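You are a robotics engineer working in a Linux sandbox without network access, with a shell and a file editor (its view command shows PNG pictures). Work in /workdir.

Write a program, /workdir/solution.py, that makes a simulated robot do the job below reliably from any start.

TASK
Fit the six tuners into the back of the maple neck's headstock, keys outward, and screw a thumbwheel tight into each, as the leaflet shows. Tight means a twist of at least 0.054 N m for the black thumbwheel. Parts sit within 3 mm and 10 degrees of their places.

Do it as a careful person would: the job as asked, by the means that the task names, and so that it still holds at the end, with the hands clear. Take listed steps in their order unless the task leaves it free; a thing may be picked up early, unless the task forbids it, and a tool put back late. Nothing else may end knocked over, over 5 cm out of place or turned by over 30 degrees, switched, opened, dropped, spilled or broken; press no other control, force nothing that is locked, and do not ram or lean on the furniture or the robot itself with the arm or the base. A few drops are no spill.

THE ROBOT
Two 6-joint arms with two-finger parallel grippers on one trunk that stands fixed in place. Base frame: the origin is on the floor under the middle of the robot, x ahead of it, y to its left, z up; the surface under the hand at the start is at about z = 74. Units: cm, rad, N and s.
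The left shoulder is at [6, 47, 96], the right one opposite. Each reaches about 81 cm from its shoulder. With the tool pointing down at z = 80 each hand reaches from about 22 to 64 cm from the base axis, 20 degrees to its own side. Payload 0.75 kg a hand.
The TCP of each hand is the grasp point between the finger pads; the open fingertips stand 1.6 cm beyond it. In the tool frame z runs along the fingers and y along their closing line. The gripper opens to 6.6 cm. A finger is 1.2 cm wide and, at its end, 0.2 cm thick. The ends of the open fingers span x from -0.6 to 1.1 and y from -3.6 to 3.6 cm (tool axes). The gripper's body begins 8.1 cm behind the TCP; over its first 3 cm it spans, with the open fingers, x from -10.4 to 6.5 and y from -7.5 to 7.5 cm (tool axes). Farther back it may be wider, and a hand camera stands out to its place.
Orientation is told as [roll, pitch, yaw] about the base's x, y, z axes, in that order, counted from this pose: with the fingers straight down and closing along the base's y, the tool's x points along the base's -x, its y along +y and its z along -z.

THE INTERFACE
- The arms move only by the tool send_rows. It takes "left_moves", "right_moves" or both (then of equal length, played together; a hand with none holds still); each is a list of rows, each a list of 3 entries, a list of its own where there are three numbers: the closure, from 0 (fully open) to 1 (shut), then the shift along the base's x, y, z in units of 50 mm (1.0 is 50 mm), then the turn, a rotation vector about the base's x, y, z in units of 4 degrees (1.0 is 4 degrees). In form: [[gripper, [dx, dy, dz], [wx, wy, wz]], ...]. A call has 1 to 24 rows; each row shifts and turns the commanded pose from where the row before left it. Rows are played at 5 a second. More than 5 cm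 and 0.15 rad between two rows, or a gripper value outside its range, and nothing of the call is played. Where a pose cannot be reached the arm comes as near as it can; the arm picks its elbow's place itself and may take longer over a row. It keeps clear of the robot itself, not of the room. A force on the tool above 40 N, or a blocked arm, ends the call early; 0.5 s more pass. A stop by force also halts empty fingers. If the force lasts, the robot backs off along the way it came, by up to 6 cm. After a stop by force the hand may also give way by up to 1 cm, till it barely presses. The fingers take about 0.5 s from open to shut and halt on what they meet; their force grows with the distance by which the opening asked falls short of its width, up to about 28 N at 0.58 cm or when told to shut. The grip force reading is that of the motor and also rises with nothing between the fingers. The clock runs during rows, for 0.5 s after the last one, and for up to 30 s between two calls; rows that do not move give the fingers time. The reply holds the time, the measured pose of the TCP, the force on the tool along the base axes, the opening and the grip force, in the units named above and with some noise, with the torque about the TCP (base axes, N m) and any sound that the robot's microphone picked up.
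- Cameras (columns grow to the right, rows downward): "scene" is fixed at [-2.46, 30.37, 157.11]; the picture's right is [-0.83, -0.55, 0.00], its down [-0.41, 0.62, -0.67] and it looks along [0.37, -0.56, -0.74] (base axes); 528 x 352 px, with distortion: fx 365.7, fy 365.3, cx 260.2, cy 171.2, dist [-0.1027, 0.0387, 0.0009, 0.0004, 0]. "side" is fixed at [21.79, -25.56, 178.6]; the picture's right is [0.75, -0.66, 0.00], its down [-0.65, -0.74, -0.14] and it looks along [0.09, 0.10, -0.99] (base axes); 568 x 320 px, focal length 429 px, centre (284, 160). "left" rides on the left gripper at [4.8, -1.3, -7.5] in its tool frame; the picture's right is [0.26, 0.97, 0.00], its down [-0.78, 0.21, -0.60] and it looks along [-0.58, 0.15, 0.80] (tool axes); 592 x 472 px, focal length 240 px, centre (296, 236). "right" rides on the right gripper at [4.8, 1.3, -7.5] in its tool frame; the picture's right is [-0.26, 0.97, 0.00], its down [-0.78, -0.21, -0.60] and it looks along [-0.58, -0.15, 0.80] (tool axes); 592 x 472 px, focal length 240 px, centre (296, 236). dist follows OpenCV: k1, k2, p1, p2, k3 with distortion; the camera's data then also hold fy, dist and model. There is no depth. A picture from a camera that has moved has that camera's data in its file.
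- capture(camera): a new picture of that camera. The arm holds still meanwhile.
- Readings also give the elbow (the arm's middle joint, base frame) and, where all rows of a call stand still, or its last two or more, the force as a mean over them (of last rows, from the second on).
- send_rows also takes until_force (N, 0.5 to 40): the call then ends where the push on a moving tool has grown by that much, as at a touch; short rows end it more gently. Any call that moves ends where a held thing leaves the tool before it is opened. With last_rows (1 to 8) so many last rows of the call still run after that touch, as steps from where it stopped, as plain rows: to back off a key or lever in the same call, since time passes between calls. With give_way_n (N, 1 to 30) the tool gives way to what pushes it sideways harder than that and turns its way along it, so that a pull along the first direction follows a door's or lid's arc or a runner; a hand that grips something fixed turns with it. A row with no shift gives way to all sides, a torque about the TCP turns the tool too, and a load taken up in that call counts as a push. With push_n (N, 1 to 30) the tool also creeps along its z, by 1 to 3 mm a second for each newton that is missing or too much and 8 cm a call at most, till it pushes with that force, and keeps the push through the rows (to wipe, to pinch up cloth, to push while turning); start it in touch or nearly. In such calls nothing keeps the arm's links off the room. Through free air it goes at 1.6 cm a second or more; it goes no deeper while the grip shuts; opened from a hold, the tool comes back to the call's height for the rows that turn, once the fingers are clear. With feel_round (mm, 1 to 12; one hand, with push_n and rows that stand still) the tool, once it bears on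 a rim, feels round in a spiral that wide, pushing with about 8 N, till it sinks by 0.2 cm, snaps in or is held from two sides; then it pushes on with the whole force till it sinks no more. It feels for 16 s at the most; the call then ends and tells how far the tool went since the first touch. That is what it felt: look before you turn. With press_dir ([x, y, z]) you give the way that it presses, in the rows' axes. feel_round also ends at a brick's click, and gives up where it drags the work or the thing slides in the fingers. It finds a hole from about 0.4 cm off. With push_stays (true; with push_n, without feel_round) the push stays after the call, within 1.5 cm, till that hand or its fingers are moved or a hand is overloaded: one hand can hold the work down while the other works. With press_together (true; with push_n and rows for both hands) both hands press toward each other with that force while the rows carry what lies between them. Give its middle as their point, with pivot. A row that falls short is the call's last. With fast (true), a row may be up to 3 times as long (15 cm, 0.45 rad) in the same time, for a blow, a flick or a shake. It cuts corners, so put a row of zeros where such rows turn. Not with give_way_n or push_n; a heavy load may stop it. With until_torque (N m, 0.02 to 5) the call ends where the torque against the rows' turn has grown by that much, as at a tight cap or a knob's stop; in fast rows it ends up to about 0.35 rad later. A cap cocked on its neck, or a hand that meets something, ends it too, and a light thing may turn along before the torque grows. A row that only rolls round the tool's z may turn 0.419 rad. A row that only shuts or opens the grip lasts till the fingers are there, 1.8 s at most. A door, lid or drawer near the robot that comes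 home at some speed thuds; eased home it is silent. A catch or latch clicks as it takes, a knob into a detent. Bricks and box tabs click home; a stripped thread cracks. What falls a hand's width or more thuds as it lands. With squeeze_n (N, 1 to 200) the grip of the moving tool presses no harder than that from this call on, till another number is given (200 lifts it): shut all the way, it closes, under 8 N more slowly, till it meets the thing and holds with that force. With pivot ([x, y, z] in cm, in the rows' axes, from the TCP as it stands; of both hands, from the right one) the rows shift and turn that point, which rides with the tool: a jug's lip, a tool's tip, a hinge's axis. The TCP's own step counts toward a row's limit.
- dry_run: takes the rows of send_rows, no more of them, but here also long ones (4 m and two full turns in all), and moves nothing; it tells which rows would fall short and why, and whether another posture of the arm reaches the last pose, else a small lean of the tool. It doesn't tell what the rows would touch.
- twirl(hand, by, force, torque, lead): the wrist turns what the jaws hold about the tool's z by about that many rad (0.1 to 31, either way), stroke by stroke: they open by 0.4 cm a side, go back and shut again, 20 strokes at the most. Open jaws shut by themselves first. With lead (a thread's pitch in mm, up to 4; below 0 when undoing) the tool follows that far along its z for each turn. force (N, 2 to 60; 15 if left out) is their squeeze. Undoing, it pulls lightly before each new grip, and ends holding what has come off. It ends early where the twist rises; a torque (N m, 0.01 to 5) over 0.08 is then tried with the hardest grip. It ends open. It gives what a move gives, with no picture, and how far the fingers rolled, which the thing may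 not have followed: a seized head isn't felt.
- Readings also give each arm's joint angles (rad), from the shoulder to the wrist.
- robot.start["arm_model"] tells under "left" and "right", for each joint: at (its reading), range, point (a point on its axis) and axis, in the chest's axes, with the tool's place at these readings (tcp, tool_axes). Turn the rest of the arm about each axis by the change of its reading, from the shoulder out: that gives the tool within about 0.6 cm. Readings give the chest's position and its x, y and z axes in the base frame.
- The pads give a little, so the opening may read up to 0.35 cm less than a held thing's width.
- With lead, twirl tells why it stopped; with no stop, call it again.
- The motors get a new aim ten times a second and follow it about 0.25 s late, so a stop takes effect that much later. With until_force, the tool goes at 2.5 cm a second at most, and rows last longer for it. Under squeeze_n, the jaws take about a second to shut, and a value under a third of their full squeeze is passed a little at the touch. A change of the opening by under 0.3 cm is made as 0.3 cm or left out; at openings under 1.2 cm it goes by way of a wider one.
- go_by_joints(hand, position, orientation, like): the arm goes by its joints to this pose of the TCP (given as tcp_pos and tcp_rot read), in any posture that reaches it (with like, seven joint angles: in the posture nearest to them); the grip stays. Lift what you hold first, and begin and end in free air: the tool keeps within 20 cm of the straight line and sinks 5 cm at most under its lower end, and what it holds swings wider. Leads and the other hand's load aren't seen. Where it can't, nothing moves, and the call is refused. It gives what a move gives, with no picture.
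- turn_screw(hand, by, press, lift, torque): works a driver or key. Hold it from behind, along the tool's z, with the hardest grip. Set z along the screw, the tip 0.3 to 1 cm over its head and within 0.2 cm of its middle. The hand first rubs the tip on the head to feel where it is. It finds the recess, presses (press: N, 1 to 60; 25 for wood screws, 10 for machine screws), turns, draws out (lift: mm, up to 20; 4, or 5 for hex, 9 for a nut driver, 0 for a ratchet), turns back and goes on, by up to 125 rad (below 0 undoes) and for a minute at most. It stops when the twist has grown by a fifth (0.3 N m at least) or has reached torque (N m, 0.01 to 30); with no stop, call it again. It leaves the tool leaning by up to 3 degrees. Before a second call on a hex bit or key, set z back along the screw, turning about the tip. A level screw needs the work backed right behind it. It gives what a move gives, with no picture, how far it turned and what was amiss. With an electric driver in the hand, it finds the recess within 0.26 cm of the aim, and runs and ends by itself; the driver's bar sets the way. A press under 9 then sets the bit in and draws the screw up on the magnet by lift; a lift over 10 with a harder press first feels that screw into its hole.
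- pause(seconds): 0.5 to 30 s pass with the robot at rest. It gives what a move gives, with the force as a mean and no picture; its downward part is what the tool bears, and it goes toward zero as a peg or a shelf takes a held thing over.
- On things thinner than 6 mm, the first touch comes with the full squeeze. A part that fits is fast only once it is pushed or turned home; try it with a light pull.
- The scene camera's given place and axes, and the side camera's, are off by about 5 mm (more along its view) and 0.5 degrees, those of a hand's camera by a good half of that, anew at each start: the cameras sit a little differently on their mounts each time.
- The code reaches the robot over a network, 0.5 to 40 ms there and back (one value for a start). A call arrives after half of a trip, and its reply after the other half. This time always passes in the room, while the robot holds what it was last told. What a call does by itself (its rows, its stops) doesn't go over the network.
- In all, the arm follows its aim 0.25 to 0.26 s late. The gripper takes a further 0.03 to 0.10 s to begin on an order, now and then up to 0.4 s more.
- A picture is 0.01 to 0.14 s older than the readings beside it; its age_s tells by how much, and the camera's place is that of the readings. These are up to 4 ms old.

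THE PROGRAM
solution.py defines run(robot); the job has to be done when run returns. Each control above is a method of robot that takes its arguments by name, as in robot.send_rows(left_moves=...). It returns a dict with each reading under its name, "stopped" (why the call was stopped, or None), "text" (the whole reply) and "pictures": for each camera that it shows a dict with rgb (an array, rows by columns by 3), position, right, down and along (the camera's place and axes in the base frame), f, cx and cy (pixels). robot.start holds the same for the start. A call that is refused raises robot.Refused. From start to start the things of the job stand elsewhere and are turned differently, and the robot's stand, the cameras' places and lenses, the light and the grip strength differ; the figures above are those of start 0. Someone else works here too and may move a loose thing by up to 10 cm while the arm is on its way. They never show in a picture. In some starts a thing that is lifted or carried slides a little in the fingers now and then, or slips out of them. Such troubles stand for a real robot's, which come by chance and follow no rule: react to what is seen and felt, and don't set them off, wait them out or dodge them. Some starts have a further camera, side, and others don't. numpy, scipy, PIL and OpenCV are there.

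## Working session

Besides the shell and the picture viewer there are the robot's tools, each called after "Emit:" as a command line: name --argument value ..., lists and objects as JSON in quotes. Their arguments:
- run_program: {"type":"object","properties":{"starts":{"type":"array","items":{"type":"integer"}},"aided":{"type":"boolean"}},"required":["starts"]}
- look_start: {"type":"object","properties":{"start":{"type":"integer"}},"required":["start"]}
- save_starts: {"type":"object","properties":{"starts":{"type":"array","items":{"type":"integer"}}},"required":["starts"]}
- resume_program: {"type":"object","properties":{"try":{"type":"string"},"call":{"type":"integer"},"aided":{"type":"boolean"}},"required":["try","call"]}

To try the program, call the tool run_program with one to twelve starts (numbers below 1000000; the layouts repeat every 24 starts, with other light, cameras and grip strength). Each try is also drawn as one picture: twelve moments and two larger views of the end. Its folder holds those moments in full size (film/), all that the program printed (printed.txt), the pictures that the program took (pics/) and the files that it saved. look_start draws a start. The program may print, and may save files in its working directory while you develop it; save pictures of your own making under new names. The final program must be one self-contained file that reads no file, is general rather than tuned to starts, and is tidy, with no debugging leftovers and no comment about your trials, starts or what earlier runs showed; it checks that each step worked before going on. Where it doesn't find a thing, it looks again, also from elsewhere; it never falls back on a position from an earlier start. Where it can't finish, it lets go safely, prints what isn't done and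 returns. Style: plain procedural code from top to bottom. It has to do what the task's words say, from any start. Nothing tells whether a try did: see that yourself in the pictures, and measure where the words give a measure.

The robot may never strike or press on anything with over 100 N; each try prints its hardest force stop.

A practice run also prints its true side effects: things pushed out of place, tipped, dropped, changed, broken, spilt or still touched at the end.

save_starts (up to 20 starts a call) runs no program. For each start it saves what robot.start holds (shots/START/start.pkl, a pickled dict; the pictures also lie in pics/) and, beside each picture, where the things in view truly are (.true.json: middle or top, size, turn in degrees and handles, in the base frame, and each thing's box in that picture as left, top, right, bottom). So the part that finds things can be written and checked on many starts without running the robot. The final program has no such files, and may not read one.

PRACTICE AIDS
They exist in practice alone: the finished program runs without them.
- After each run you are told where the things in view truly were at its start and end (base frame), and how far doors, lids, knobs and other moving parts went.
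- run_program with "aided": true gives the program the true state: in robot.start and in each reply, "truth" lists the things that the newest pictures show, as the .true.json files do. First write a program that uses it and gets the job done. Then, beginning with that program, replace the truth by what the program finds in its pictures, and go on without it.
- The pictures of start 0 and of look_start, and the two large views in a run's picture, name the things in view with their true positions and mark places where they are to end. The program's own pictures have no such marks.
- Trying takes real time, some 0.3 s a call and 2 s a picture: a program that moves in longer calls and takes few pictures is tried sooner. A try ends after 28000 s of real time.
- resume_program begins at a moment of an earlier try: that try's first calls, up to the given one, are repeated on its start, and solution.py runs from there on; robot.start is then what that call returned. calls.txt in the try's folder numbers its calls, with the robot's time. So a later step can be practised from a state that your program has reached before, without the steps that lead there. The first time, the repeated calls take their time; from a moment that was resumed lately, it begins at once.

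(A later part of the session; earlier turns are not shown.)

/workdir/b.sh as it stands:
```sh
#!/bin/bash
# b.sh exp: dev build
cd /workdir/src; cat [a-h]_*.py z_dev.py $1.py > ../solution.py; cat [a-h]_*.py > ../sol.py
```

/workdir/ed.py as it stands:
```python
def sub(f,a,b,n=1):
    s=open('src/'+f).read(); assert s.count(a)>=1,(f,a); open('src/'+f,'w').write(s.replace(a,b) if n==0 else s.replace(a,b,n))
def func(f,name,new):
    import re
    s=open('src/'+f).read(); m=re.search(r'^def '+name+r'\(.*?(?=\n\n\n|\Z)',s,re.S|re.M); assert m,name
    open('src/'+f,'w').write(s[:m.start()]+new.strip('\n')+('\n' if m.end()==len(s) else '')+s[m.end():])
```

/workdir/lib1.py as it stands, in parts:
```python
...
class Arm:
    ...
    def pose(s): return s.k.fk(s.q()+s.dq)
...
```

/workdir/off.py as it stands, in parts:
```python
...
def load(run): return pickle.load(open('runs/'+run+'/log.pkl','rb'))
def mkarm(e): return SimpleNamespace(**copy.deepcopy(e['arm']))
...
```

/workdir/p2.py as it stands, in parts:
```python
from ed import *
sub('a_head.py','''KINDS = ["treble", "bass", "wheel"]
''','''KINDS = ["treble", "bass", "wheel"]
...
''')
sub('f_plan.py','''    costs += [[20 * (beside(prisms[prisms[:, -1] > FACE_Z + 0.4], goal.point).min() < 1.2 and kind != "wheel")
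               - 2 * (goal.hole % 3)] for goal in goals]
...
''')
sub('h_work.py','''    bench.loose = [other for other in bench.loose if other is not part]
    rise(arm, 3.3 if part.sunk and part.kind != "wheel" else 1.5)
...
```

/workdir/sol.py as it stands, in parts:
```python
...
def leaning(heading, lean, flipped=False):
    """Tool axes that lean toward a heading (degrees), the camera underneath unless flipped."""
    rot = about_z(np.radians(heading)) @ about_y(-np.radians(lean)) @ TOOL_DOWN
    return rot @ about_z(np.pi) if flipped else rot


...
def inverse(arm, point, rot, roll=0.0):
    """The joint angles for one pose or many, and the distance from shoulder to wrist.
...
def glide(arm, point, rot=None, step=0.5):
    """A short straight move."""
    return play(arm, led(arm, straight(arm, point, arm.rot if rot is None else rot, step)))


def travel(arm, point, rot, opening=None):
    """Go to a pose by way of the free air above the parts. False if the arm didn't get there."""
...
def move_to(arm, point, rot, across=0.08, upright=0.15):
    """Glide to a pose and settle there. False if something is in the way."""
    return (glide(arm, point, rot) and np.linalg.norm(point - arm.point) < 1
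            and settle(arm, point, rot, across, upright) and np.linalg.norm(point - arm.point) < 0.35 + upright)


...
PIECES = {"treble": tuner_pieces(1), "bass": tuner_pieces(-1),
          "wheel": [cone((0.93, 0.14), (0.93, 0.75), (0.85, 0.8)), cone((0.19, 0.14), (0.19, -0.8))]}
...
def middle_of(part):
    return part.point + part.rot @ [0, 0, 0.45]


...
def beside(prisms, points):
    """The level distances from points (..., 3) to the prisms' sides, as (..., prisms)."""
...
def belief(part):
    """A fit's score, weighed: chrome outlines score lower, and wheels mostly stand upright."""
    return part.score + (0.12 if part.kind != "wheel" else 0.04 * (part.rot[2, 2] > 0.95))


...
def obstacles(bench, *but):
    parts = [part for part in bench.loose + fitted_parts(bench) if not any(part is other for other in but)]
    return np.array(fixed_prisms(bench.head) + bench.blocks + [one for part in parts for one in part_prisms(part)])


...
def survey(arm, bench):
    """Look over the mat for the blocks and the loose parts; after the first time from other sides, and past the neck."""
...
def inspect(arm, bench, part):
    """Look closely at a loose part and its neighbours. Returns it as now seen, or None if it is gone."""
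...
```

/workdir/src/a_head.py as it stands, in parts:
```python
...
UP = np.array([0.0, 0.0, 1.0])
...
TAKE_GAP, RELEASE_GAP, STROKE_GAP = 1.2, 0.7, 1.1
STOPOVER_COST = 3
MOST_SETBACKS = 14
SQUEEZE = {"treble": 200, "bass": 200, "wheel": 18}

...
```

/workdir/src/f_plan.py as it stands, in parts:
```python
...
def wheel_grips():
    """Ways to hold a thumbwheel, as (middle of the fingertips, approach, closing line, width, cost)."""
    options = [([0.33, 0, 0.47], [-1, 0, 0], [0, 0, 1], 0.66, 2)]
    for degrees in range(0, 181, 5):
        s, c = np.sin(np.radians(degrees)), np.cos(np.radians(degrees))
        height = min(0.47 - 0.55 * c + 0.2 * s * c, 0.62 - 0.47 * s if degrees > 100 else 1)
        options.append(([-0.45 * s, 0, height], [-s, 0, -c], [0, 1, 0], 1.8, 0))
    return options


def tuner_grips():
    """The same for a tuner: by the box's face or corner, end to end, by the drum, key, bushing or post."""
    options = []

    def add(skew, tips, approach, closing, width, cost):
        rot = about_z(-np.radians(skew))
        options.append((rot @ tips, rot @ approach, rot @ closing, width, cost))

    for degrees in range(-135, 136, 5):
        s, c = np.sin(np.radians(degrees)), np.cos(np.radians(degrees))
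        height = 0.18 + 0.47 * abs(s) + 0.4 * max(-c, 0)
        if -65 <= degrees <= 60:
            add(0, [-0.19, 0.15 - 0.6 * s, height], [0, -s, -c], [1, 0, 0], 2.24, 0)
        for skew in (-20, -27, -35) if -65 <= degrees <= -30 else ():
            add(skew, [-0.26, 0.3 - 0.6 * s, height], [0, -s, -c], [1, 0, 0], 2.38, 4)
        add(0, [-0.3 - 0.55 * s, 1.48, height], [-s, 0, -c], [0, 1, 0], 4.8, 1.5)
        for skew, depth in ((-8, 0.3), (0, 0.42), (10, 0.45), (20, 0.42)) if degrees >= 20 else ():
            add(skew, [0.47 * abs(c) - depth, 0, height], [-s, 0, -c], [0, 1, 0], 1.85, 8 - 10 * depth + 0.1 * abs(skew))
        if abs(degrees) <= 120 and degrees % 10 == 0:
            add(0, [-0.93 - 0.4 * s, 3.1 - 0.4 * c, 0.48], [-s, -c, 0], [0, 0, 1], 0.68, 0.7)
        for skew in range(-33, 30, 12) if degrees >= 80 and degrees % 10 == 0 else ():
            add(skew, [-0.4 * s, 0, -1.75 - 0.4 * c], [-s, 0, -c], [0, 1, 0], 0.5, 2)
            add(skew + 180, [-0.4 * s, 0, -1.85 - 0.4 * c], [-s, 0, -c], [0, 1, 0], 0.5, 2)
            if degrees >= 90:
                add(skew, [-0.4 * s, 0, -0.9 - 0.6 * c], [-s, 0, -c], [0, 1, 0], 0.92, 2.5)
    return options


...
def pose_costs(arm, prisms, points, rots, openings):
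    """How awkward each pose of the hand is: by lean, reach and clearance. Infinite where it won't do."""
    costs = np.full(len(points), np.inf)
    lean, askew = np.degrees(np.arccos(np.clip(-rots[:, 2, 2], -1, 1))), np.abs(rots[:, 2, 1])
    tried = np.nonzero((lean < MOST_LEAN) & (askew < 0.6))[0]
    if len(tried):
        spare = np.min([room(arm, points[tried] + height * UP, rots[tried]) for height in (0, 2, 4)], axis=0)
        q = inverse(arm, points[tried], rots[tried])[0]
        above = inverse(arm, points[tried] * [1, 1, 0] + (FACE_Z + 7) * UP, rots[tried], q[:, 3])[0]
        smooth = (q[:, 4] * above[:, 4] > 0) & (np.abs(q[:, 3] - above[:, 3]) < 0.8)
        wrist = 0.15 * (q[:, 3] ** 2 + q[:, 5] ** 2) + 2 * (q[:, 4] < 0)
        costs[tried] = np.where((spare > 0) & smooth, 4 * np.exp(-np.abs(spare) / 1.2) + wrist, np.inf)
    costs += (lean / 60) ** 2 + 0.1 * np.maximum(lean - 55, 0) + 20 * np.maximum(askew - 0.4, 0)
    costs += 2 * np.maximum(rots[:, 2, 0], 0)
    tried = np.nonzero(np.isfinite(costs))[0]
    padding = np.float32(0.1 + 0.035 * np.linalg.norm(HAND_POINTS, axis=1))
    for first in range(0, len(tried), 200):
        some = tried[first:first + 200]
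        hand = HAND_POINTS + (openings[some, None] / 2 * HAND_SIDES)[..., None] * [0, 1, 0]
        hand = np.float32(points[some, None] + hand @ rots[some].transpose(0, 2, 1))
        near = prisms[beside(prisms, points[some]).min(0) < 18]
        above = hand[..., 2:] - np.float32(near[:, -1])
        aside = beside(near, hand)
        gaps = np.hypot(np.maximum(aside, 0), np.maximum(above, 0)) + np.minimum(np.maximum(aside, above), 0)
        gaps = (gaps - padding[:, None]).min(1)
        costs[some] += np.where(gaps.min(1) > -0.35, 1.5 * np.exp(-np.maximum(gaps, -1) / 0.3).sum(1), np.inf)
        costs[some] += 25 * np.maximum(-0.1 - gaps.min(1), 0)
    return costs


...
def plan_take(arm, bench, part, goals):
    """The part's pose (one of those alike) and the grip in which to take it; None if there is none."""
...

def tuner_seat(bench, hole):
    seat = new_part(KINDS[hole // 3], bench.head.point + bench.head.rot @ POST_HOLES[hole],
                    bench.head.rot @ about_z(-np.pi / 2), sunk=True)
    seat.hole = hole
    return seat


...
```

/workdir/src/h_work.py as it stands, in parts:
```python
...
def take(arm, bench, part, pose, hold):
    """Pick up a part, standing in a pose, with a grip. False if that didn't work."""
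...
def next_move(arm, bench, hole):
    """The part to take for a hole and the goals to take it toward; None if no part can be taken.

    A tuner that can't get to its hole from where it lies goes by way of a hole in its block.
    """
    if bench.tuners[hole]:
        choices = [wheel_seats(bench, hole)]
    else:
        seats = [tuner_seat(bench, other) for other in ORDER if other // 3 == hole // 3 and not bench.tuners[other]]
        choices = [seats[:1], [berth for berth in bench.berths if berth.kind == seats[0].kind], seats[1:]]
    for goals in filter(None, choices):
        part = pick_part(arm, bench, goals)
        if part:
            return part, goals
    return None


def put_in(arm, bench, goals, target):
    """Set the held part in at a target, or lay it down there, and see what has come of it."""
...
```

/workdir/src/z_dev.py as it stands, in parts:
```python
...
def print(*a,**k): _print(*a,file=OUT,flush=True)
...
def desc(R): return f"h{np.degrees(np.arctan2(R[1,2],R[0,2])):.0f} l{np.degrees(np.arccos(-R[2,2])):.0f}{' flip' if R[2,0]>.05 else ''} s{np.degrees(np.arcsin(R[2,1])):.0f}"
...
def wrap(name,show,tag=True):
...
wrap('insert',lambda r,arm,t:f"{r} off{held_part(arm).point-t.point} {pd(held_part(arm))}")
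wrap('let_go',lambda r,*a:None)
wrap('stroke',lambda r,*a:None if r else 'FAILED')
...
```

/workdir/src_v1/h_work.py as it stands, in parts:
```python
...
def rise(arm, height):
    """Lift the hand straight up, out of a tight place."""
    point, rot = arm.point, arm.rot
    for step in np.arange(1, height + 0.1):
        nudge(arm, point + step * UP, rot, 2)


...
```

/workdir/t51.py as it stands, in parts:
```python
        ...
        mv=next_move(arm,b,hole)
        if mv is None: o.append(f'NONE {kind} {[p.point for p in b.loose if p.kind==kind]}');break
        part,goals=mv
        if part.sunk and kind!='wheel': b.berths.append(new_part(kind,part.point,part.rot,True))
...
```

```bash
cd /workdir; python3 - <<'E'
from off import *
L=load('029_start4');arm=mkarm(L[0]);arm.joint_error=np.zeros(6);print(arm.shoulder)
for back in (0,.4,.8):
  for lean in (45,50,53,55,57,60,65):
    o=[]
    for z in (79.35,80.6,83.4):
        q,sp=inverse(arm,np.array([67.25-back*.8,-0.8-back*.6,z]),leaning(35,lean));o.append(f"z{z} q1 {q[1]:.3f} q2 {q[2]:.2f} q4 {q[4]:.2f} span {sp:.2f} |")
    print(back,lean,*o)
E
grep -n "go_by_joints\|dry" runs/028_start0/out.txt | head -5; cat runs/028_start0/out.txt | tail -12 | cut -c1-200
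```

```text
[  6. -47.  96.]
0 45 z79.35 q1 1.399 q2 0.20 q4 0.76 span 61.99 | z80.6 q1 1.378 q2 0.20 q4 0.78 span 61.97 | z83.4 q1 1.333 q2 0.20 q4 0.83 span 62.03 |
0 50 z79.35 q1 1.421 q2 0.20 q4 0.65 span 60.77 | z80.6 q1 1.401 q2 0.20 q4 0.67 span 60.73 | z83.4 q1 1.354 q2 0.20 q4 0.72 span 60.72 |
0 53 z79.35 q1 1.313 q2 0.44 q4 0.46 span 60.12 | z80.6 q1 1.284 q2 0.46 q4 0.47 span 60.06 | z83.4 q1 1.232 q2 0.47 q4 0.51 span 60.01 |
0 55 z79.35 q1 1.278 q2 0.53 q4 0.37 span 59.72 | z80.6 q1 1.250 q2 0.55 q4 0.38 span 59.64 | z83.4 q1 1.196 q2 0.56 q4 0.42 span 59.57 |
0 57 z79.35 q1 1.256 q2 0.60 q4 0.29 span 59.34 | z80.6 q1 1.228 q2 0.62 q4 0.31 span 59.25 | z83.4 q1 1.173 q2 0.63 q4 0.34 span 59.15 |
0 60 z79.35 q1 1.235 q2 0.68 q4 0.19 span 58.84 | z80.6 q1 1.207 q2 0.69 q4 0.20 span 58.73 | z83.4 q1 1.149 q2 0.71 q4 0.24 span 58.58 |
0 65 z79.35 q1 1.221 q2 0.76 q4 0.05 span 58.15 | z80.6 q1 1.192 q2 0.78 q4 0.05 span 58.01 | z83.4 q1 1.131 q2 0.81 q4 0.08 span 57.78 |
0.4 45 z79.35 q1 1.399 q2 0.20 q4 0.76 span 61.59 | z80.6 q1 1.378 q2 0.20 q4 0.78 span 61.57 | z83.4 q1 1.333 q2 0.20 q4 0.83 span 61.63 |
0.4 50 z79.35 q1 1.339 q2 0.36 q4 0.57 span 60.37 | z80.6 q1 1.310 q2 0.38 q4 0.58 span 60.33 | z83.4 q1 1.262 q2 0.38 q4 0.63 span 60.32 |
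0.4 53 z79.35 q1 1.269 q2 0.53 q4 0.42 span 59.72 | z80.6 q1 1.242 q2 0.55 q4 0.43 span 59.66 | z83.4 q1 1.190 q2 0.56 q4 0.47 span 59.61 |
0.4 55 z79.35 q1 1.244 q2 0.61 q4 0.33 span 59.32 | z80.6 q1 1.217 q2 0.62 q4 0.35 span 59.24 | z83.4 q1 1.164 q2 0.63 q4 0.39 span 59.17 |
0.4 57 z79.35 q1 1.227 q2 0.66 q4 0.26 span 58.94 | z80.6 q1 1.199 q2 0.68 q4 0.28 span 58.85 | z83.4 q1 1.144 q2 0.69 q4 0.32 span 58.75 |
0.4 60 z79.35 q1 1.210 q2 0.73 q4 0.16 span 58.44 | z80.6 q1 1.182 q2 0.74 q4 0.17 span 58.33 | z83.4 q1 1.125 q2 0.76 q4 0.21 span 58.18 |
0.4 65 z79.35 q1 1.200 q2 0.81 q4 -0.04 span 57.76 | z80.6 q1 1.171 q2 0.83 q4 0.04 span 57.61 | z83.4 q1 1.110 q2 0.85 q4 0.06 span 57.38 |
0.8 45 z79.35 q1 1.399 q2 0.20 q4 0.76 span 61.19 | z80.6 q1 1.378 q2 0.20 q4 0.78 span 61.17 | z83.4 q1 1.333 q2 0.20 q4 0.83 span 61.23 |
0.8 50 z79.35 q1 1.281 q2 0.48 q4 0.51 span 59.97 | z80.6 q1 1.255 q2 0.49 q4 0.52 span 59.93 | z83.4 q1 1.207 q2 0.49 q4 0.57 span 59.92 |
0.8 53 z79.35 q1 1.234 q2 0.61 q4 0.38 span 59.32 | z80.6 q1 1.208 q2 0.62 q4 0.40 span 59.26 | z83.4 q1 1.157 q2 0.62 q4 0.44 span 59.21 |
0.8 55 z79.35 q1 1.214 q2 0.67 q4 0.30 span 58.92 | z80.6 q1 1.188 q2 0.68 q4 0.32 span 58.84 | z83.4 q1 1.135 q2 0.69 q4 0.36 span 58.77 |
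0.8 57 z79.35 q1 1.200 q2 0.72 q4 0.23 span 58.55 | z80.6 q1 1.173 q2 0.73 q4 0.25 span 58.46 | z83.4 q1 1.119 q2 0.74 q4 0.29 span 58.35 |
0.8 60 z79.35 q1 1.187 q2 0.78 q4 0.14 span 58.04 | z80.6 q1 1.159 q2 0.79 q4 0.15 span 57.93 | z83.4 q1 1.103 q2 0.81 q4 0.19 span 57.78 |
0.8 65 z79.35 q1 1.180 q2 0.85 q4 -0.05 span 57.36 | z80.6 q1 1.151 q2 0.87 q4 -0.04 span 57.21 | z83.4 q1 1.091 q2 0.89 q4 0.05 span 56.98 |
4 8 [ 0  0  5  2 -1  0] [ 0 -1  1  3  3 -1] [0 0 0 0 0 0] lead [ 2  1  0 -4  7  0]
4 8 [ 1  0  1 -4  6  2] [ 0 -1  2  0 -2 -2] [ 0  0 -1  2  2 -1] lead [ 2  2 -2 -2  9  1]
4 -8 [ 1  0 -5 -2  4  1] [ 0 -1  1  1 -2 -1] [0 0 0 0 0 0] lead [ 2  3  2 -2 -1  1]
4 -8 [  0  -1  10  -2 -16   2] [0 0 0 0 1 0] [0 0 0 0 0 0] lead [ 1  4 -8 -1  7 -1]
4 -8 [ 0  2 -7  0  3  1] [ 0  1 -3  0  2  0] [ 0 -1  1  1 -2 -1] lead [ 1  1  0 -2 -4 -1]
4 8 [ 0  1 -2  0  1  0] [ 0 -1  1  0 -1  0] [0 0 1 0 0 0] lead [ 1  2  0 -2  4 -1]
0 4 [ 0  0  6 -1 -4  0] [ 0  0  1  0 -1  0] [ 0  1 -1 -1  1  1] lead [ 4  2 -7  0  7 -3]
0 4 [ 5 -1  2  0 -1  0] [ 0 -1  0  1 -1 -1] [ 1  0 -1  0  1  0] lead [ 3  4 -8 -2  8 -2]
0 -4 [ 0  0 -1  0  1  0] [0 0 1 0 0 0] [0 0 0 0 0 0] lead [-1  4 -8 -2  8 -2]
0 -4 [-3 -1  2  1 -2 -3] [ 0  0 -1  0  1  1] [ 0  0 -1  0  1  0] lead [-2  4 -8 -2  8  1]
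0 -4 [-4  1 -2  0  1 -2] [ 0  1 -2  0  2  2] [ 0 -2  3  0 -3  0] lead [-2  5 -7 -2  8  1]
0 4 [ 0  0 -2  0  3  4] [ 0  1 -2  0  1  0] [ 1 -1  2 -2 -2  1] lead [ 2  4 -5  0  6 -4]
```

```bash
cd /workdir; cat > p4.py <<'E'
from ed import *
sub('f_plan.py','''        for skew in (-20, -27, -35) if -65 <= degrees <= -30 else ():
            add(skew, [-0.26, 0.3 - 0.6 * s, height], [0, -s, -c], [1, 0, 0], 2.38, 4)
''','')
sub('f_plan.py','''    return options


def all_grips''','''    for degrees in (30, 40, 45, 50, 55, 57.5, 60, 62.5):
        s, c = np.sin(np.radians(degrees)), np.cos(np.radians(degrees))
        for skew in (-20, -27, -35):
            for depth, rise_ in ((0.8, 0), (0.8, 0.3), (0.55, 0.3)):
                add(skew, [-0.26, depth, 0.18 + 0.47 * s + rise_], [0, s, -c], [1, 0, 0], 2.38, 8 - 5 * depth + 3 * rise_)
    return options


def all_grips''')
sub('f_plan.py','(spare > 0) & smooth, 4 * np.exp(-np.abs(spare) / 1.2)','(spare > -0.15) & smooth, 4 * np.exp(-np.maximum(spare, -1) / 1.2)')
sub('f_plan.py','''    costs += (lean / 60) ** 2 + 0.1 * np.maximum(lean - 55, 0)''','''        costs[tried] += 20 * np.maximum(0.1 - spare, 0)
    costs += (lean / 60) ** 2 + 0.1 * np.maximum(lean - 55, 0)''')
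E
python3 p4.py; ./b.sh x3;  python3 t51.py "[2,7]" s; grep -h find_headstock runs/*/out.txt | sed 's/.*err//' | sort -u
```

```text
2 22s t2.38/17>2(h45l63,h35l63) t2.38/13>1(h30l50,h20l50) t_0.68/14>S(h97l1,h9l1) t_1.85/10>B(h109l46F,h100l45) t2.24/9>0(h10l55,h0l55) b2.24/5>3 b_4.8/9>B b2.24/9>4 NONE bass [array([48.2,  4.4, 77.2])]
7 8s t2.38/23>2(h40l60,h35l60) t2.38/12>1(h32l50,h27l50) t2.38/10>0(h25l45,h20l45) b2.24/5>3 b_0.5/16>S(h40l30,h-54l30) b_4.8/8>B b2.24/9>4 NONE bass [array([ 47.4, -12.3,  77.2])]
[  1.39  -1.49   2.47  -4.67 -17.02 -31.74]
[  3.34   4.97  -6.07  -8.93  12.28 -33.8 ]
[  5.27   4.41  -5.56 -18.22 -27.66  12.88]
[ -1.94   6.    -6.41  14.06  -1.14 -72.7 ]
[ 18.52   9.83  -7.97 -86.96  15.28 -18.94]
[ 18.71  10.25  -8.9  -87.33  15.4  -18.42]
[-17.26   6.61  -9.45  57.92  51.31 -55.35]
[-7.11  3.61 -5.2  19.57  1.49 74.43]
```

```bash
cd /workdir; cat > p4.py <<'E'
from ed import *
sub('f_plan.py','''        for skew, depth in ((-8''','''        if 30 <= degrees <= 65:
            add(-23, [-0.7, 1.635, height], [-s, 0, -c], [0, 1, 0], 5.15, 4)
        for skew, depth in ((-8''')
E
python3 p4.py; ./b.sh x3;  python3 t51.py "[2,7]" s
```

```text
2 23s t2.38/17>2(h45l63,h35l63) t2.38/13>1(h30l50,h20l50) t_0.68/14>S(h97l1,h9l1) t_1.85/10>B(h109l46F,h100l45) t2.24/9>0(h10l55,h0l55) b5.15/11>5(h77l50,h67l50) b2.24/7>4 b_4.8/11>3(h61l36F,h90l55) w_1.8/10>2(h-28l60,h30l60)[(60, 20)] w_1.8/5>1[(55, 50)] w_1.8/4>0[(50, 60)] w_1.8/5>5[(50, 50)] w_1.8/4>4[(45, 65)] w_1.8/3>3[(45, 85)]
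7 12s t2.38/23>2(h40l60,h35l60) t2.38/12>1(h32l50,h27l50) t2.38/10>0(h25l45,h20l45) b5.15/11>5(h72l45,h67l45) b2.24/7>4 b_0.5/18>S(h40l30,h-54l30) b_4.8/10>3(h115l41F,h90l50) w_1.8/10>2(h92l60,h30l60)[(60, 20)] w_1.8/5>1[(55, 50)] w_1.8/4>0[(50, 60)] w_1.8/4>5[(50, 50)] w_1.8/4>4[(45, 65)] w1.8/4>3[(45, 85)]
```

```bash
cd /workdir; cat > p4.py <<'E'
from ed import *
sub('f_plan.py','''def tuner_seat(''','''def plan_push(arm, bench, part):
    """How shut fingers can best push a hemmed-in part to more room: their first place, their way and their axes."""
    others, middle = obstacles(bench, part), middle_of(part)
    shape = part.point + np.vstack(PIECES[part.kind]) @ part.rot.T
    walls, level = others[others[:, -1] > shape[:, 2].min() + 0.5], shape[:, 2].min()
    rots = np.array([leaning(heading, lean) for heading in range(-90, 151, 30) for lean in (0, 15, 30, 45)])
    options = []
    for axes in map(about_z, np.radians(np.arange(0, 360, 15))):
        local, way = (shape - middle) @ axes, PUSH_LENGTH * axes[:, 0]
        start = np.r_[middle[:2], level + 1] + (local[np.abs(local[:, 1]) < 0.8, 0].min() - 1) * axes[:, 0]
        gaps = [beside(walls, shape[::5] + share * way).min() for share in (0, 0.25, 0.5, 0.8)]
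        if min(gaps) > min(gaps[0], 0.5) - 0.3:
            costs = sum(pose_costs(arm, prisms, np.tile(start + share * way, (len(rots), 1)), rots, np.zeros(len(rots)))
                        for share, prisms in ((0, obstacles(bench)), (0.5, others), (1, others)))
            options.append((costs.min() - 4 * min(gaps[-1], 3), start, way, rots[costs.argmin()]))
    cost, *push = min(options, key=lambda option: option[0], default=[np.inf])
    return push if np.isfinite(cost) else None


def tuner_seat(''')
sub('a_head.py','''STOPOVER_COST = 3
''','''STOPOVER_COST = 3
PUSH_LENGTH = 5
''')
sub('h_work.py','''        if part:
            return part, goals
    return None
''','''        if part:
            return part, goals
    return max((part for part in bench.loose if part.kind == choices[0][0].kind), key=belief, default=None), choices[0]
''')
sub('h_work.py','''"""The part to take for a hole and the goals to take it toward; None if no part can be taken.''','''"""The part to take for a hole, or None, and the goals to take it toward.''')
func('h_work.py','bring','''
def push_clear(arm, bench, part):
    push = plan_push(arm, bench, part)
    if push:
        start, way, rot = push
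        if travel(arm, start + 3 * UP, rot, 0) and move_to(arm, start, rot, 0.15, 0.2) and glide(arm, start + way, rot, 0.3):
            part.point = part.point + 0.85 * way
        rise(arm, 3)


def bring(arm, bench, hole):
    """Take the next part for a hole one step on its way."""
    known, goals = next_move(arm, bench, hole)
    part = known and inspect(arm, bench, known)
    if part is None:
        if known is None or belief(known) > 0.75:
            survey(arm, bench)
    elif part.kind == known.kind:
        plan = plan_take(arm, bench, part, goals)
        if plan and take(arm, bench, part, *plan[:2]):
            put_in(arm, bench, goals, plan[2])
        elif not part.sunk and (not plan or bench.setbacks % 4 == 3):
            push_clear(arm, bench, part)
''')
sub('z_dev.py',"wrap('let_go'","wrap('plan_push',lambda r,*a:r and f'{r[0]} {r[1]} {desc(r[2])}' or 'NONE')\nwrap('let_go'")
s=open('t51.py').read()
s=s.replace("        if mv is None: o.append(f'NONE {kind} {[p.point for p in b.loose if p.kind==kind]}');break\n","""        if not plan_take(arm,b,*mv):
            r=plan_push(arm,b,mv[0]);o.append(f'PUSH {mv[0].point} {r and (r[1],desc(r[2]))}')
            if not r: break
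            mv[0].point=mv[0].point+.85*r[1];continue
""")
open('t51.py','w').write(s)
E
python3 p4.py; ./b.sh x3;  python3 t51.py "[14]"
```

```text
14 31s t2.24/7>2 t_0.5/15>S(h75l0,h159l0) t_1.85/10>1(h80l41F,h90l50) PUSH [43.7  1.2 75.4] (array([ 3.5, -3.5,  0. ]), 'h60l15') t_0.68/14>S(h52l1,h54l1) t_4.8/9>0 b2.24/5>5 b2.24/4>4 b_4.8/11>3(h63l31F,h90l60) w_1.8/3>2 w_1.8/3>1 w_1.8/2>0 w_1.8/3>5 w_1.8/3>4 w1.8/4>3
```

Emit:
run_program --starts '[2,7,14,0]' --aided true

```text
start 2: the program ran to its end; ended at 417 s after 250 calls; force stops 0; side effects: none; picture: runs/030_start2/film.png
truly, at the start (base frame, cm): treble side tuner middle [37.0, -1.8, 75.3], turned 97.0 degrees; treble side tuner middle [54.9, 0.3, 76.6], turned -80.0 degrees; treble side tuner middle [55.9, -5.1, 76.6], turned -80.0 degrees; bass side tuner middle [46.7, 4.5, 76.6], turned -80.0 degrees; bass side tuner middle [47.7, -0.9, 76.6], turned -80.0 degrees; bass side tuner middle [47.1, -15.2, 75.3], turned 164.0 degrees; black thumbwheel middle [41.7, -11.6, 74.8], turned 92.0 degrees; black thumbwheel middle [54.4, -40.1, 74.8], turned -78.0 degrees; black thumbwheel middle [54.5, -20.4, 74.8], turned -138.0 degrees; black thumbwheel middle [57.2, -13.0, 74.8], turned 64.0 degrees; black thumbwheel middle [39.4, -37.4, 74.8], turned 108.0 degrees; black thumbwheel middle [55.8, -28.2, 74.8], turned -82.0 degrees; tuner block middle [51.3, -0.5, 75.6], turned -80.0 degrees; thumbwheel block middle [48.3, -27.0, 74.8], turned -90.0 degrees; red tape gun middle [55.6, 19.4, 76.9], turned 2.0 degrees; maple guitar neck middle [64.3, -29.2, 77.6], turned -90.0 degrees
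truly, at the end (base frame, cm): treble side tuner middle [37.0, -1.8, 75.3], turned 97.0 degrees; treble side tuner middle [44.7, -4.2, 75.3], turned -171.0 degrees; treble side tuner middle [55.7, -5.2, 76.6], turned -81.0 degrees; bass side tuner middle [46.7, 4.5, 76.6], turned -81.0 degrees; bass side tuner middle [47.6, -0.9, 76.6], turned -81.0 degrees; bass side tuner middle [47.1, -15.2, 75.3], turned 164.0 degrees; black thumbwheel middle [41.7, -11.6, 74.8], turned 92.0 degrees; black thumbwheel middle [54.4, -40.1, 74.8], turned -78.0 degrees; black thumbwheel middle [54.5, -20.4, 74.8], turned -138.0 degrees; black thumbwheel middle [57.2, -13.0, 74.8], turned 64.0 degrees; black thumbwheel middle [39.4, -37.4, 74.8], turned 108.0 degrees; black thumbwheel middle [55.8, -28.2, 74.8], turned -82.0 degrees; thumbwheel block middle [48.3, -27.0, 74.8], turned -90.0 degrees; maple guitar neck middle [64.3, -29.2, 77.6], turned -90.0 degrees; brown carton right bottom flap middle [44.8, 39.0, 74.4], turned to -0.0 degrees (shut 90.0, open 0.0); brown carton back bottom flap middle [44.4, 42.5, 75.1], turned to 0.0 degrees (shut 90.0, open 0.0)
truly, parts that move: brown carton right bottom flap turns from 90 (shut) to 0 (open) degrees: -0 at the start, -0 to -0 on the way, -0 at the end; brown carton back bottom flap turns from 90 (shut) to 0 (open) degrees: 0 at the start, 0 to 0 on the way, 0 at the end; brown carton right wall turns from 90 (shut) to 0 (open) degrees: 2 at the start, 2 to 2 on the way, 2 at the end
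END MARK 000000 turns[0 0 0 0 0 0] 417.0

start 7: the program ran to its end; ended at 505 s after 286 calls; force stops 0; side effects: none; picture: runs/030_start7/film.png
truly, at the start (base frame, cm): treble side tuner middle [52.3, -0.4, 76.6], turned -85.0 degrees; treble side tuner middle [52.8, -5.9, 76.6], turned -85.0 degrees; treble side tuner middle [53.2, -11.4, 76.6], turned -85.0 degrees; bass side tuner middle [47.0, 7.6, 75.3], turned -51.0 degrees; bass side tuner middle [45.5, -6.5, 76.6], turned -85.0 degrees; bass side tuner middle [45.9, -12.0, 76.6], turned -85.0 degrees; black thumbwheel middle [39.1, -24.0, 74.8], turned 156.0 degrees; black thumbwheel middle [39.1, -7.2, 74.8], turned 77.0 degrees; black thumbwheel middle [49.9, -39.1, 74.8], turned -148.0 degrees; black thumbwheel middle [57.1, -25.5, 74.8], turned 150.0 degrees; black thumbwheel middle [51.6, -33.9, 75.5], turned 13.0 degrees; black thumbwheel middle [55.9, -18.6, 74.8], turned 17.0 degrees; thumbwheel block middle [48.3, -27.0, 74.8], turned -90.0 degrees; tuner block middle [49.1, -6.4, 75.6], turned -85.0 degrees; maple guitar neck middle [64.3, -29.2, 77.6], turned -90.0 degrees; red tape gun middle [55.7, 19.4, 76.9], turned 2.0 degrees
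truly, at the end (base frame, cm): treble side tuner middle [68.6, -0.7, 78.6], turned -95.0 degrees; treble side tuner middle [42.1, 5.4, 74.8], turned -124.0 degrees; treble side tuner middle [53.1, -11.8, 76.6], turned -82.0 degrees; bass side tuner middle [47.0, 7.6, 75.3], turned -51.0 degrees; bass side tuner middle [45.4, -6.8, 76.6], turned -87.0 degrees; bass side tuner middle [45.8, -12.3, 76.6], turned -87.0 degrees; black thumbwheel middle [39.1, -24.0, 74.8], turned 156.0 degrees; black thumbwheel middle [39.1, -7.2, 74.8], turned 77.0 degrees; black thumbwheel middle [49.9, -39.1, 74.8], turned -148.0 degrees; black thumbwheel middle [57.1, -25.5, 74.8], turned 150.0 degrees; black thumbwheel middle [51.6, -33.9, 75.5], turned 13.0 degrees; black thumbwheel middle [55.9, -18.6, 74.8], turned 17.0 degrees; thumbwheel block middle [48.3, -27.0, 74.8], turned -90.0 degrees; maple guitar neck middle [64.3, -29.2, 77.6], turned -90.0 degrees; brown carton right bottom flap middle [44.8, 39.0, 74.4], turned to -0.0 degrees (shut 90.0, open 0.0); brown carton back bottom flap middle [44.4, 42.5, 75.1], turned to 0.0 degrees (shut 90.0, open 0.0)
truly, parts that move: brown carton right bottom flap turns from 90 (shut) to 0 (open) degrees: -0 at the start, -0 to -0 on the way, -0 at the end; brown carton back bottom flap turns from 90 (shut) to 0 (open) degrees: 0 at the start, 0 to 0 on the way, 0 at the end
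END MARK 000000 turns[0 0 0 0 0 0] 504.6

start 14: the program ran to its end; ended at 3021 s after 1510 calls; force stops 0; side effects: none; picture: runs/030_start14/film.png
truly, at the start (base frame, cm): treble side tuner middle [42.3, 0.4, 75.3], turned 52.0 degrees; treble side tuner middle [40.5, -5.5, 76.6], turned -90.0 degrees; treble side tuner middle [31.3, -16.7, 75.3], turned -105.0 degrees; bass side tuner middle [42.3, 7.7, 75.3], turned 169.0 degrees; bass side tuner middle [33.1, -5.5, 76.6], turned -90.0 degrees; bass side tuner middle [33.1, -11.0, 76.6], turned -90.0 degrees; black thumbwheel middle [45.3, -15.8, 74.8], turned -118.0 degrees; black thumbwheel middle [40.0, -20.1, 75.6], turned -81.0 degrees; black thumbwheel middle [47.0, -35.1, 74.8], turned 38.0 degrees; black thumbwheel middle [29.1, -22.5, 74.8], turned 142.0 degrees; black thumbwheel middle [43.1, -40.3, 74.8], turned 122.0 degrees; black thumbwheel middle [37.0, -40.3, 74.8], turned -92.0 degrees; tuner block middle [36.8, -5.8, 75.6], turned -90.0 degrees; red tape gun middle [45.7, 19.4, 76.9], turned 2.0 degrees; maple guitar neck middle [54.3, -29.2, 77.6], turned -90.0 degrees; thumbwheel block middle [38.3, -27.0, 74.8], turned -90.0 degrees
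truly, at the end (base frame, cm): treble side tuner middle [58.4, -8.0, 78.0], turned -94.0 degrees; treble side tuner middle [58.4, 0.0, 78.0], turned -94.0 degrees; treble side tuner middle [58.4, -4.0, 78.0], turned -93.0 degrees; bass side tuner middle [50.1, -7.9, 78.0], turned -94.0 degrees; bass side tuner middle [50.0, 0.1, 78.0], turned -93.0 degrees; bass side tuner middle [50.1, -3.9, 78.0], turned -94.0 degrees; black thumbwheel middle [56.9, -0.4, 80.0], turned -150.0 degrees; black thumbwheel middle [51.5, -4.4, 80.0], turned 5.0 degrees; black thumbwheel middle [51.5, -8.4, 80.0], turned -69.0 degrees; black thumbwheel middle [56.9, -8.4, 80.0], turned -152.0 degrees; black thumbwheel middle [56.9, -4.4, 80.0], turned -152.0 degrees; black thumbwheel middle [51.5, -0.4, 80.0], turned -24.0 degrees; maple guitar neck middle [54.2, -28.6, 77.6], turned -90.0 degrees; thumbwheel block middle [38.3, -27.0, 74.8], turned -90.0 degrees; brown carton right bottom flap middle [34.8, 39.0, 74.4], turned to -0.0 degrees (shut 90.0, open 0.0); brown carton back bottom flap middle [34.4, 42.5, 75.1], turned to 0.0 degrees (shut 90.0, open 0.0)
truly, parts that move: brown carton right bottom flap turns from 90 (shut) to 0 (open) degrees: -0 at the start, -0 to -0 on the way, -0 at the end; brown carton back bottom flap turns from 90 (shut) to 0 (open) degrees: 0 at the start, 0 to 0 on the way, 0 at the end; brown carton right wall turns from 90 (shut) to 0 (open) degrees: 2 at the start, 2 to 2 on the way, 2 at the end
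END MARK 333333 turns[4.  3.8 3.7 4.  3.8 3.8] 3021.0

start 0: the program ran to its end; ended at 2805 s after 1434 calls; force stops 1, the hardest at 40 N; side effects: none; picture: runs/030_start0/film.png
truly, at the start (base frame, cm): treble side tuner middle [31.5, 7.7, 75.3], turned -34.0 degrees; treble side tuner middle [40.5, -5.5, 76.6], turned -90.0 degrees; treble side tuner middle [40.5, -11.0, 76.6], turned -90.0 degrees; bass side tuner middle [41.5, 7.4, 75.3], turned -157.0 degrees; bass side tuner middle [33.1, -5.5, 76.6], turned -90.0 degrees; bass side tuner middle [33.1, -11.0, 76.6], turned -90.0 degrees; black thumbwheel middle [29.0, -15.8, 74.8], turned -2.0 degrees; black thumbwheel middle [46.5, -18.2, 74.8], turned -6.0 degrees; black thumbwheel middle [29.2, -19.9, 74.8], turned 170.0 degrees; black thumbwheel middle [29.7, -25.0, 74.8], turned -121.0 degrees; black thumbwheel middle [46.2, -30.8, 74.8], turned 15.0 degrees; black thumbwheel middle [34.4, -41.0, 74.8], turned 170.0 degrees; tuner block middle [36.8, -5.8, 75.6], turned -90.0 degrees; maple guitar neck middle [54.3, -29.2, 77.6], turned -90.0 degrees; red tape gun middle [45.7, 19.4, 76.9], turned 2.0 degrees; thumbwheel block middle [38.3, -27.0, 74.8], turned -90.0 degrees
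truly, at the end (base frame, cm): treble side tuner middle [58.4, -8.2, 78.0], turned -93.0 degrees; treble side tuner middle [58.4, -0.1, 78.0], turned -94.0 degrees; treble side tuner middle [58.4, -4.2, 78.0], turned -93.0 degrees; bass side tuner middle [50.1, -8.0, 78.0], turned -91.0 degrees; bass side tuner middle [50.1, 0.0, 78.0], turned -93.0 degrees; bass side tuner middle [50.1, -4.0, 78.0], turned -94.0 degrees; black thumbwheel middle [56.9, -8.5, 80.0], turned -68.0 degrees; black thumbwheel middle [56.9, -0.5, 80.0], turned 63.0 degrees; black thumbwheel middle [51.5, -4.5, 80.0], turned 133.0 degrees; black thumbwheel middle [51.5, -0.5, 80.0], turned 141.0 degrees; black thumbwheel middle [56.9, -4.5, 80.0], turned 101.0 degrees; black thumbwheel middle [51.6, -8.5, 80.0], turned -48.0 degrees; maple guitar neck middle [54.2, -28.8, 77.6], turned -90.0 degrees; thumbwheel block middle [38.3, -27.0, 74.8], turned -90.0 degrees; brown carton right bottom flap middle [34.8, 39.0, 74.4], turned to -0.0 degrees (shut 90.0, open 0.0); brown carton back bottom flap middle [34.4, 42.5, 75.1], turned to 0.0 degrees (shut 90.0, open 0.0)
truly, parts that move: brown carton right bottom flap turns from 90 (shut) to 0 (open) degrees: -0 at the start, -0 to -0 on the way, -0 at the end; brown carton back bottom flap turns from 90 (shut) to 0 (open) degrees: 0 at the start, 0 to 0 on the way, 0 at the end; brown carton right wall turns from 90 (shut) to 0 (open) degrees: 2 at the start, 2 to 2 on the way, 2 at the end
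END MARK 333333 turns[4.  4.  3.8 4.  4.  4. ] 2804.9
```

```bash
cd /workdir; cat > sm.sh <<'E'
#!/bin/bash
# short log
grep -v "^     [wtb]\|^        w\|check_hold: True\|plan_strokes\|carry: [tbw]" runs/$1/out.txt | sed -E 's/ c[0-9]+\]/]/; s/head\[.*n=[0-9]+//; s/s0.00 //; s/next_step: //; s/turns\[.*//; s/ +/ /g; s/the commanded pose.*//' | awk '/MARK/{printf " => %s\n",$NF;next}{printf "%s%s",(NR>1&&p?"\n   ":""),substr($0,1,'${2:-135}');p=1;next}' | grep -v '^ *$'
E
chmod +x sm.sh; ./sm.sh 030_start0 | head -75
```

```text
[18 23s] find_headstock: [54.13 -5. 78.6 ] yaw -0.0 d[-0.17 0. 0. ] err[ 3.75 6.06 -7.81 -9.17 13.32 -33.29]
   [42 51s] survey: [[36.6, -5.7, 77.2], [37.9, -27.0, 75.6]] => 000000
   [48 78s] inspect: t*[38.83 -5.98 77.15] y-90 t1 s0.83 |true[0.05 0.06 0.05] y-90 t0 n=12
   [55 91s] take: True w2.24 h2 l45 s1 open2.24 t[38.74 -5.93 80.33] y-90 t2 |true[ 0.14 -0.09 0.06] y-91 t0
   [65 112s] feel_for_hole: t[56.65 -1.09 78.58] y-89 t2 |true[ 0.11 0.07 -0.03] y-89 t2
   [65 112s] insert: True off[-0.18 -0.1 -0.02] t[56.65 -1.09 78.58] y-89 t2 |true[ 0.11 0.07 -0.03] y-89 t2
   [75 126s] review: 2 t*[56.69 -1.09 78.66] y-88 t1 s0.82 |true[ 0.1 0.04 -0.06] y-89 t0 => 001000
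   [81 137s] inspect: t*[ 38.87 -11.45 77.14] y-90 t1 s0.85 |true[ 0. -0.06 0.05] y-90 t0 n=11
   [88 149s] take: True w2.24 h2 l35 s1 open2.24 t[ 38.71 -11.52 80.1 ] y-89 t1 |true[ 0.07 -0.11 0.09] y-89 t0
   [99 170s] feel_for_hole: t[56.73 -5.07 78.59] y-89 t2 |true[0.03 0.04 0.05] y-89 t1
   [99 170s] insert: True off[-0.1 -0.07 -0.01] t[56.73 -5.07 78.59] y-89 t2 |true[0.03 0.04 0.05] y-89 t1
   [109 183s] review: 1 t*[56.76 -5.07 78.65] y-89 t0 s0.78 |true[ 0.02 0.05 -0.05] y-89 t0 => 011000
   [115 195s] inspect: t[32.19 6.32 75.37] y-42 t91 s0.72 |true[0.04 0.05 0.1 ] y-34 t90 n=10
   [126 212s] take: True w0.5 h52 l11 s-1 open0.45 t[32.21 6.21 76.82] y-40 t91 |true[0.02 0.06 0.06] y-28 t89
   [135 227s] lay_down: t[ 43.82 -41.34 75.43] y-23 t90 s1.00 |true[-0.11 0.16 0.03] y-20 t90 => 011000
   [141 240s] inspect: t[ 43.84 -41.29 75.47] y-26 t91 s0.79 |true[-0.14 0.1 -0.01] y-20 t90 n=10
   [153 263s] take: True w4.8 h77 l46 flip s-9 open4.73 t[ 43.9 -41.38 76.8 ] y-27 t91 |true[-0.2 0.08 -0.04] y-19 t90
   [166 289s] feel_for_hole: t[56.88 -9.1 78.63] y-89 t2 |true[-0.11 0.07 0.13] y-87 t5
   [166 289s] insert: True off[0.14 0.03 0.03] t[56.88 -9.1 78.63] y-89 t2 |true[-0.11 0.07 0.13] y-87 t5
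   [176 300s] review: 0 t*[56.74 -9.07 78.65] y-87 t0 s0.76 |true[ 0.06 0.01 -0.04] y-88 t0 => 111000
   [182 312s] inspect: b*[34.42 -5.96 77.08] y-90 t1 s0.86 |true[-0.03 -0.05 0.09] y-90 t0 n=9
   [193 329s] take: True w2.24 h1 l29 s0 open2.21 b[34.32 -5.97 80.12] y-90 t2 |true[ 0.07 -0.03 0.13] y-90 t1
   [205 351s] feel_for_hole: b[51.36 -1.12 78.65] y-90 t2 |true[-0. 0.03 0.08] y-90 t2
   [205 351s] insert: True off[0.02 0. 0.05] b[51.36 -1.12 78.65] y-90 t2 |true[-0. 0.03 0.08] y-90 t2
   [215 362s] review: 5 b*[51.41 -1.08 78.61] y-91 t1 s0.85 |true[-0.04 0.06 -0.01] y-90 t0 => 111001
   [221 374s] inspect: b*[ 34.43 -11.46 77.12] y-90 t1 s0.85 |true[-0.04 -0.05 0.04] y-90 t0 n=8
   [228 386s] take: True w2.24 h2 l19 s1 open2.24 b[ 34.3 -11.38 80.22] y-90 t2 |true[-0.01 -0.04 0.04] y-90 t0
   [240 409s] feel_for_hole: b[51.35 -5.09 78.58] y-91 t1 |true[-0.09 0.06 0.13] y-91 t2
   [240 409s] insert: True off[ 0.01 0.03 -0.02] b[51.35 -5.09 78.58] y-91 t1 |true[-0.09 0.06 0.13] y-91 t2
   [250 420s] review: 4 b*[51.32 -5.07 78.59] y-91 t0 s0.84 |true[0.05 0.04 0.01] y-91 t0 => 111011
   [256 431s] inspect: b[40.15 6.2 75.36] y-150 t91 s0.79 |true[0.04 0.06 0.14] y-157 t90 n=7
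   [265 448s] take: True w0.5 h50 l25 s-22 open0.45 b[40.18 6.28 76.91] y-150 t91 |true[0.02 0.08 0.09] y-155 t90
   [274 465s] lay_down: b[ 43.78 -38.91 75.4 ] y20 t90 s1.00 |true[-0.07 -0.1 0.08] y21 t90 => 111011
   [281 480s] inspect: b[ 43.88 -38.94 75.46] y23 t90 s0.77 |true[-0.17 -0.07 -0.01] y21 t90 n=7
   [291 501s] take: True w4.8 h-82 l36 flip s9 open4.7 b[ 44.03 -38.81 76.85] y22 t90 |true[-0.12 0.01 0.01] y18 t90
   [305 524s] feel_for_hole: b[51.47 -9. 78.73] y-90 t2 |true[-0.22 -0.02 0.1 ] y-93 t4
   [305 524s] insert: True off[0.13 0.12 0.13] b[51.47 -9. 78.73] y-90 t2 |true[-0.22 -0.02 0.1 ] y-93 t4
   [315 539s] review: 3 b*[51.28 -9.12 78.66] y-93 t0 s0.88 |true[-0.04 0.04 -0.06] y-93 t0 => 111111
   [321 549s] inspect: w[ 46.38 -18.22 74.8 ] y-2 t2 s0.92 |true[-0.06 0.03 0. ] y-6 t0 n=6
   [330 565s] take: True w1.8 h-24 l36 s-2 open1.79 w[ 46.25 -18.23 76.06] y158 t2 |true[-0.02 -0.07 0.04] y-6 t1
   [337 576s] insert: True off[ 0.02 0.03 -0.06] w[56.63 -1.18 80.24] y-130 t0 |true[-0.01 0.08 0.16] y68 t1
   [346 587s] review: 2 t*[56.66 -1.13 78.58] y-88 t1 s0.67 |true[0.03 0.09 0.01] y-89 t0 => 112111
   [422 765s] review: 2 t*[56.76 -1. 78.56] y-92 t1 s0.66 |true[0.1 0.04 0.02] y-92 t0 => 112111
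   [470 870s] review: 2 t*[56.68 -0.99 78.64] y-93 t2 s0.67 |true[ 0.08 0.05 -0.04] y-93 t0 => 113111
   [476 883s] inspect: w[ 46.07 -30.76 74.8 ] y-0 t2 s0.94 |true[-0.04 -0.04 0. ] y15 t0 n=5
   [484 898s] take: True w1.8 h-38 l30 s2 open1.76 w[ 46.03 -30.68 76.18] y139 t2 |true[-0.1 -0.02 0.02] y14 t2
   [496 913s] insert: True off[ 0.06 -0.01 0.01] w[56.83 -4.96 80.31] y-130 t0 |true[-0.01 0.06 0.09] y105 t1
   [505 923s] review: 1 t*[56.75 -4.95 78.61] y-89 t1 s0.68 |true[ 0.03 0.02 -0.01] y-89 t0 => 123111
   [596 1113s] review: 1 t*[56.78 -4.9 78.61] y-92 t0 s0.67 |true[ 0.08 0.06 -0.01] y-92 t0 => 123111
   [643 1212s] review: 1 t*[56.69 -4.89 78.63] y-94 t1 s0.68 |true[ 0.07 0.08 -0.02] y-94 t0 => 133111
   [649 1224s] inspect: w[ 28.84 -15.8 74.78] y0 t1 s0.89 |true[-0.02 0. 0.02] y-2 t0 n=4
   [658 1240s] take: True w1.8 h100 l19 s-0 open1.76 w[ 28.71 -15.77 76.16] y-79 t1 |true[-0.09 -0.03 0.04] y-3 t0
   [671 1256s] insert: True off[ 0.13 0.01 -0.23] w[56.88 -8.94 80.07] y-140 t0 |true[-0.16 0.04 0.23] y-63 t1
   [680 1267s] review: 0 t*[56.72 -8.88 78.6 ] y-89 t1 s0.67 |true[ 0.06 0.05 -0.02] y-89 t0 => 233111
   [766 1451s] review: 0 t*[56.82 -8.84 78.6 ] y-92 t1 s0.67 |true[ 0.04 0.08 -0.01] y-92 t0 => 233111
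   [812 1548s] review: 0 t*[56.68 -8.78 78.65] y-94 t1 s0.68 |true[ 0.07 0.08 -0.05] y-94 t0 => 333111
   [818 1560s] inspect: w[ 29.58 -24.93 74.81] y-0 t1 s0.95 |true[-0.06 -0.07 -0.01] y-121 t0 n=3
   [827 1576s] take: True w1.8 h117 l25 s-1 open1.79 w[ 29.76 -24.84 76.17] y-60 t2 |true[-0.14 -0.06 0.03] y-122 t1
   [839 1591s] insert: True off[ 0.1 0. -0.17] w[51.53 -0.82 80.13] y-150 t0 |true[-0.11 0.02 0.17] y148 t3
   [848 1602s] review: 5 b*[51.29 -0.84 78.64] y-92 t0 s0.74 |true[ 0.07 0.1 -0.04] y-91 t0 => 333112
   [927 1781s] review: 5 b*[51.33 -0.79 78.64] y-92 t0 s0.70 |true[ 0.03 0.04 -0.04] y-91 t0 => 333112
   [969 1876s] review: 5 b*[51.31 -0.78 78.62] y-95 t0 s0.71 |true[ 0.03 0.07 -0.02] y-94 t0 => 333113
   [975 1887s] inspect: w[ 29.12 -19.9 74.78] y2 t1 s0.91 |true[-0.1 0. 0.02] y170 t0 n=2
   [984 1903s] take: True w1.8 h111 l19 s-0 open1.76 w[ 29.25 -19.93 76.18] y-68 t1 |true[-0.12 0.03 0.12] y169 t0
   [991 1914s] insert: True off[ 0.17 -0.04 -0.2 ] w[51.49 -4.73 80.1 ] y-100 t1 |true[-0.16 0.04 0.2 ] y137 t0
   [1000 1926s] review: 4 b*[51.3 -4.72 78.6 ] y-91 t1 s0.77 |true[-0.03 0.01 -0. ] y-90 t0 => 333123
   !! 1046 stroke 2027.0 ['stops so far: 1, the hardest at 40 N', 'stopped in row 24 (right hand): the force on the tool passed its limit 
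   !! 1047 stroke 2028.1 ['stops so far: 1, the hardest at 40 N']
   !! 1048 stroke 2029.8 ['stops so far: 1, the hardest at 40 N']
   [1048 2030s] stroke: FAILED
   !! 1049 review 2031.3 ['stops so far: 1, the hardest at 40 N']
   !! 1051 review 2035.4 ['stops so far: 1, the hardest at 40 N']
   !! 1053 review 2037.7 ['stops so far: 1, the hardest at 40 N']
   !! 1055 review 2040.1 ['stops so far: 1, the hardest at 40 N']
   [1056 2040s] review: 4 None => 333103
```

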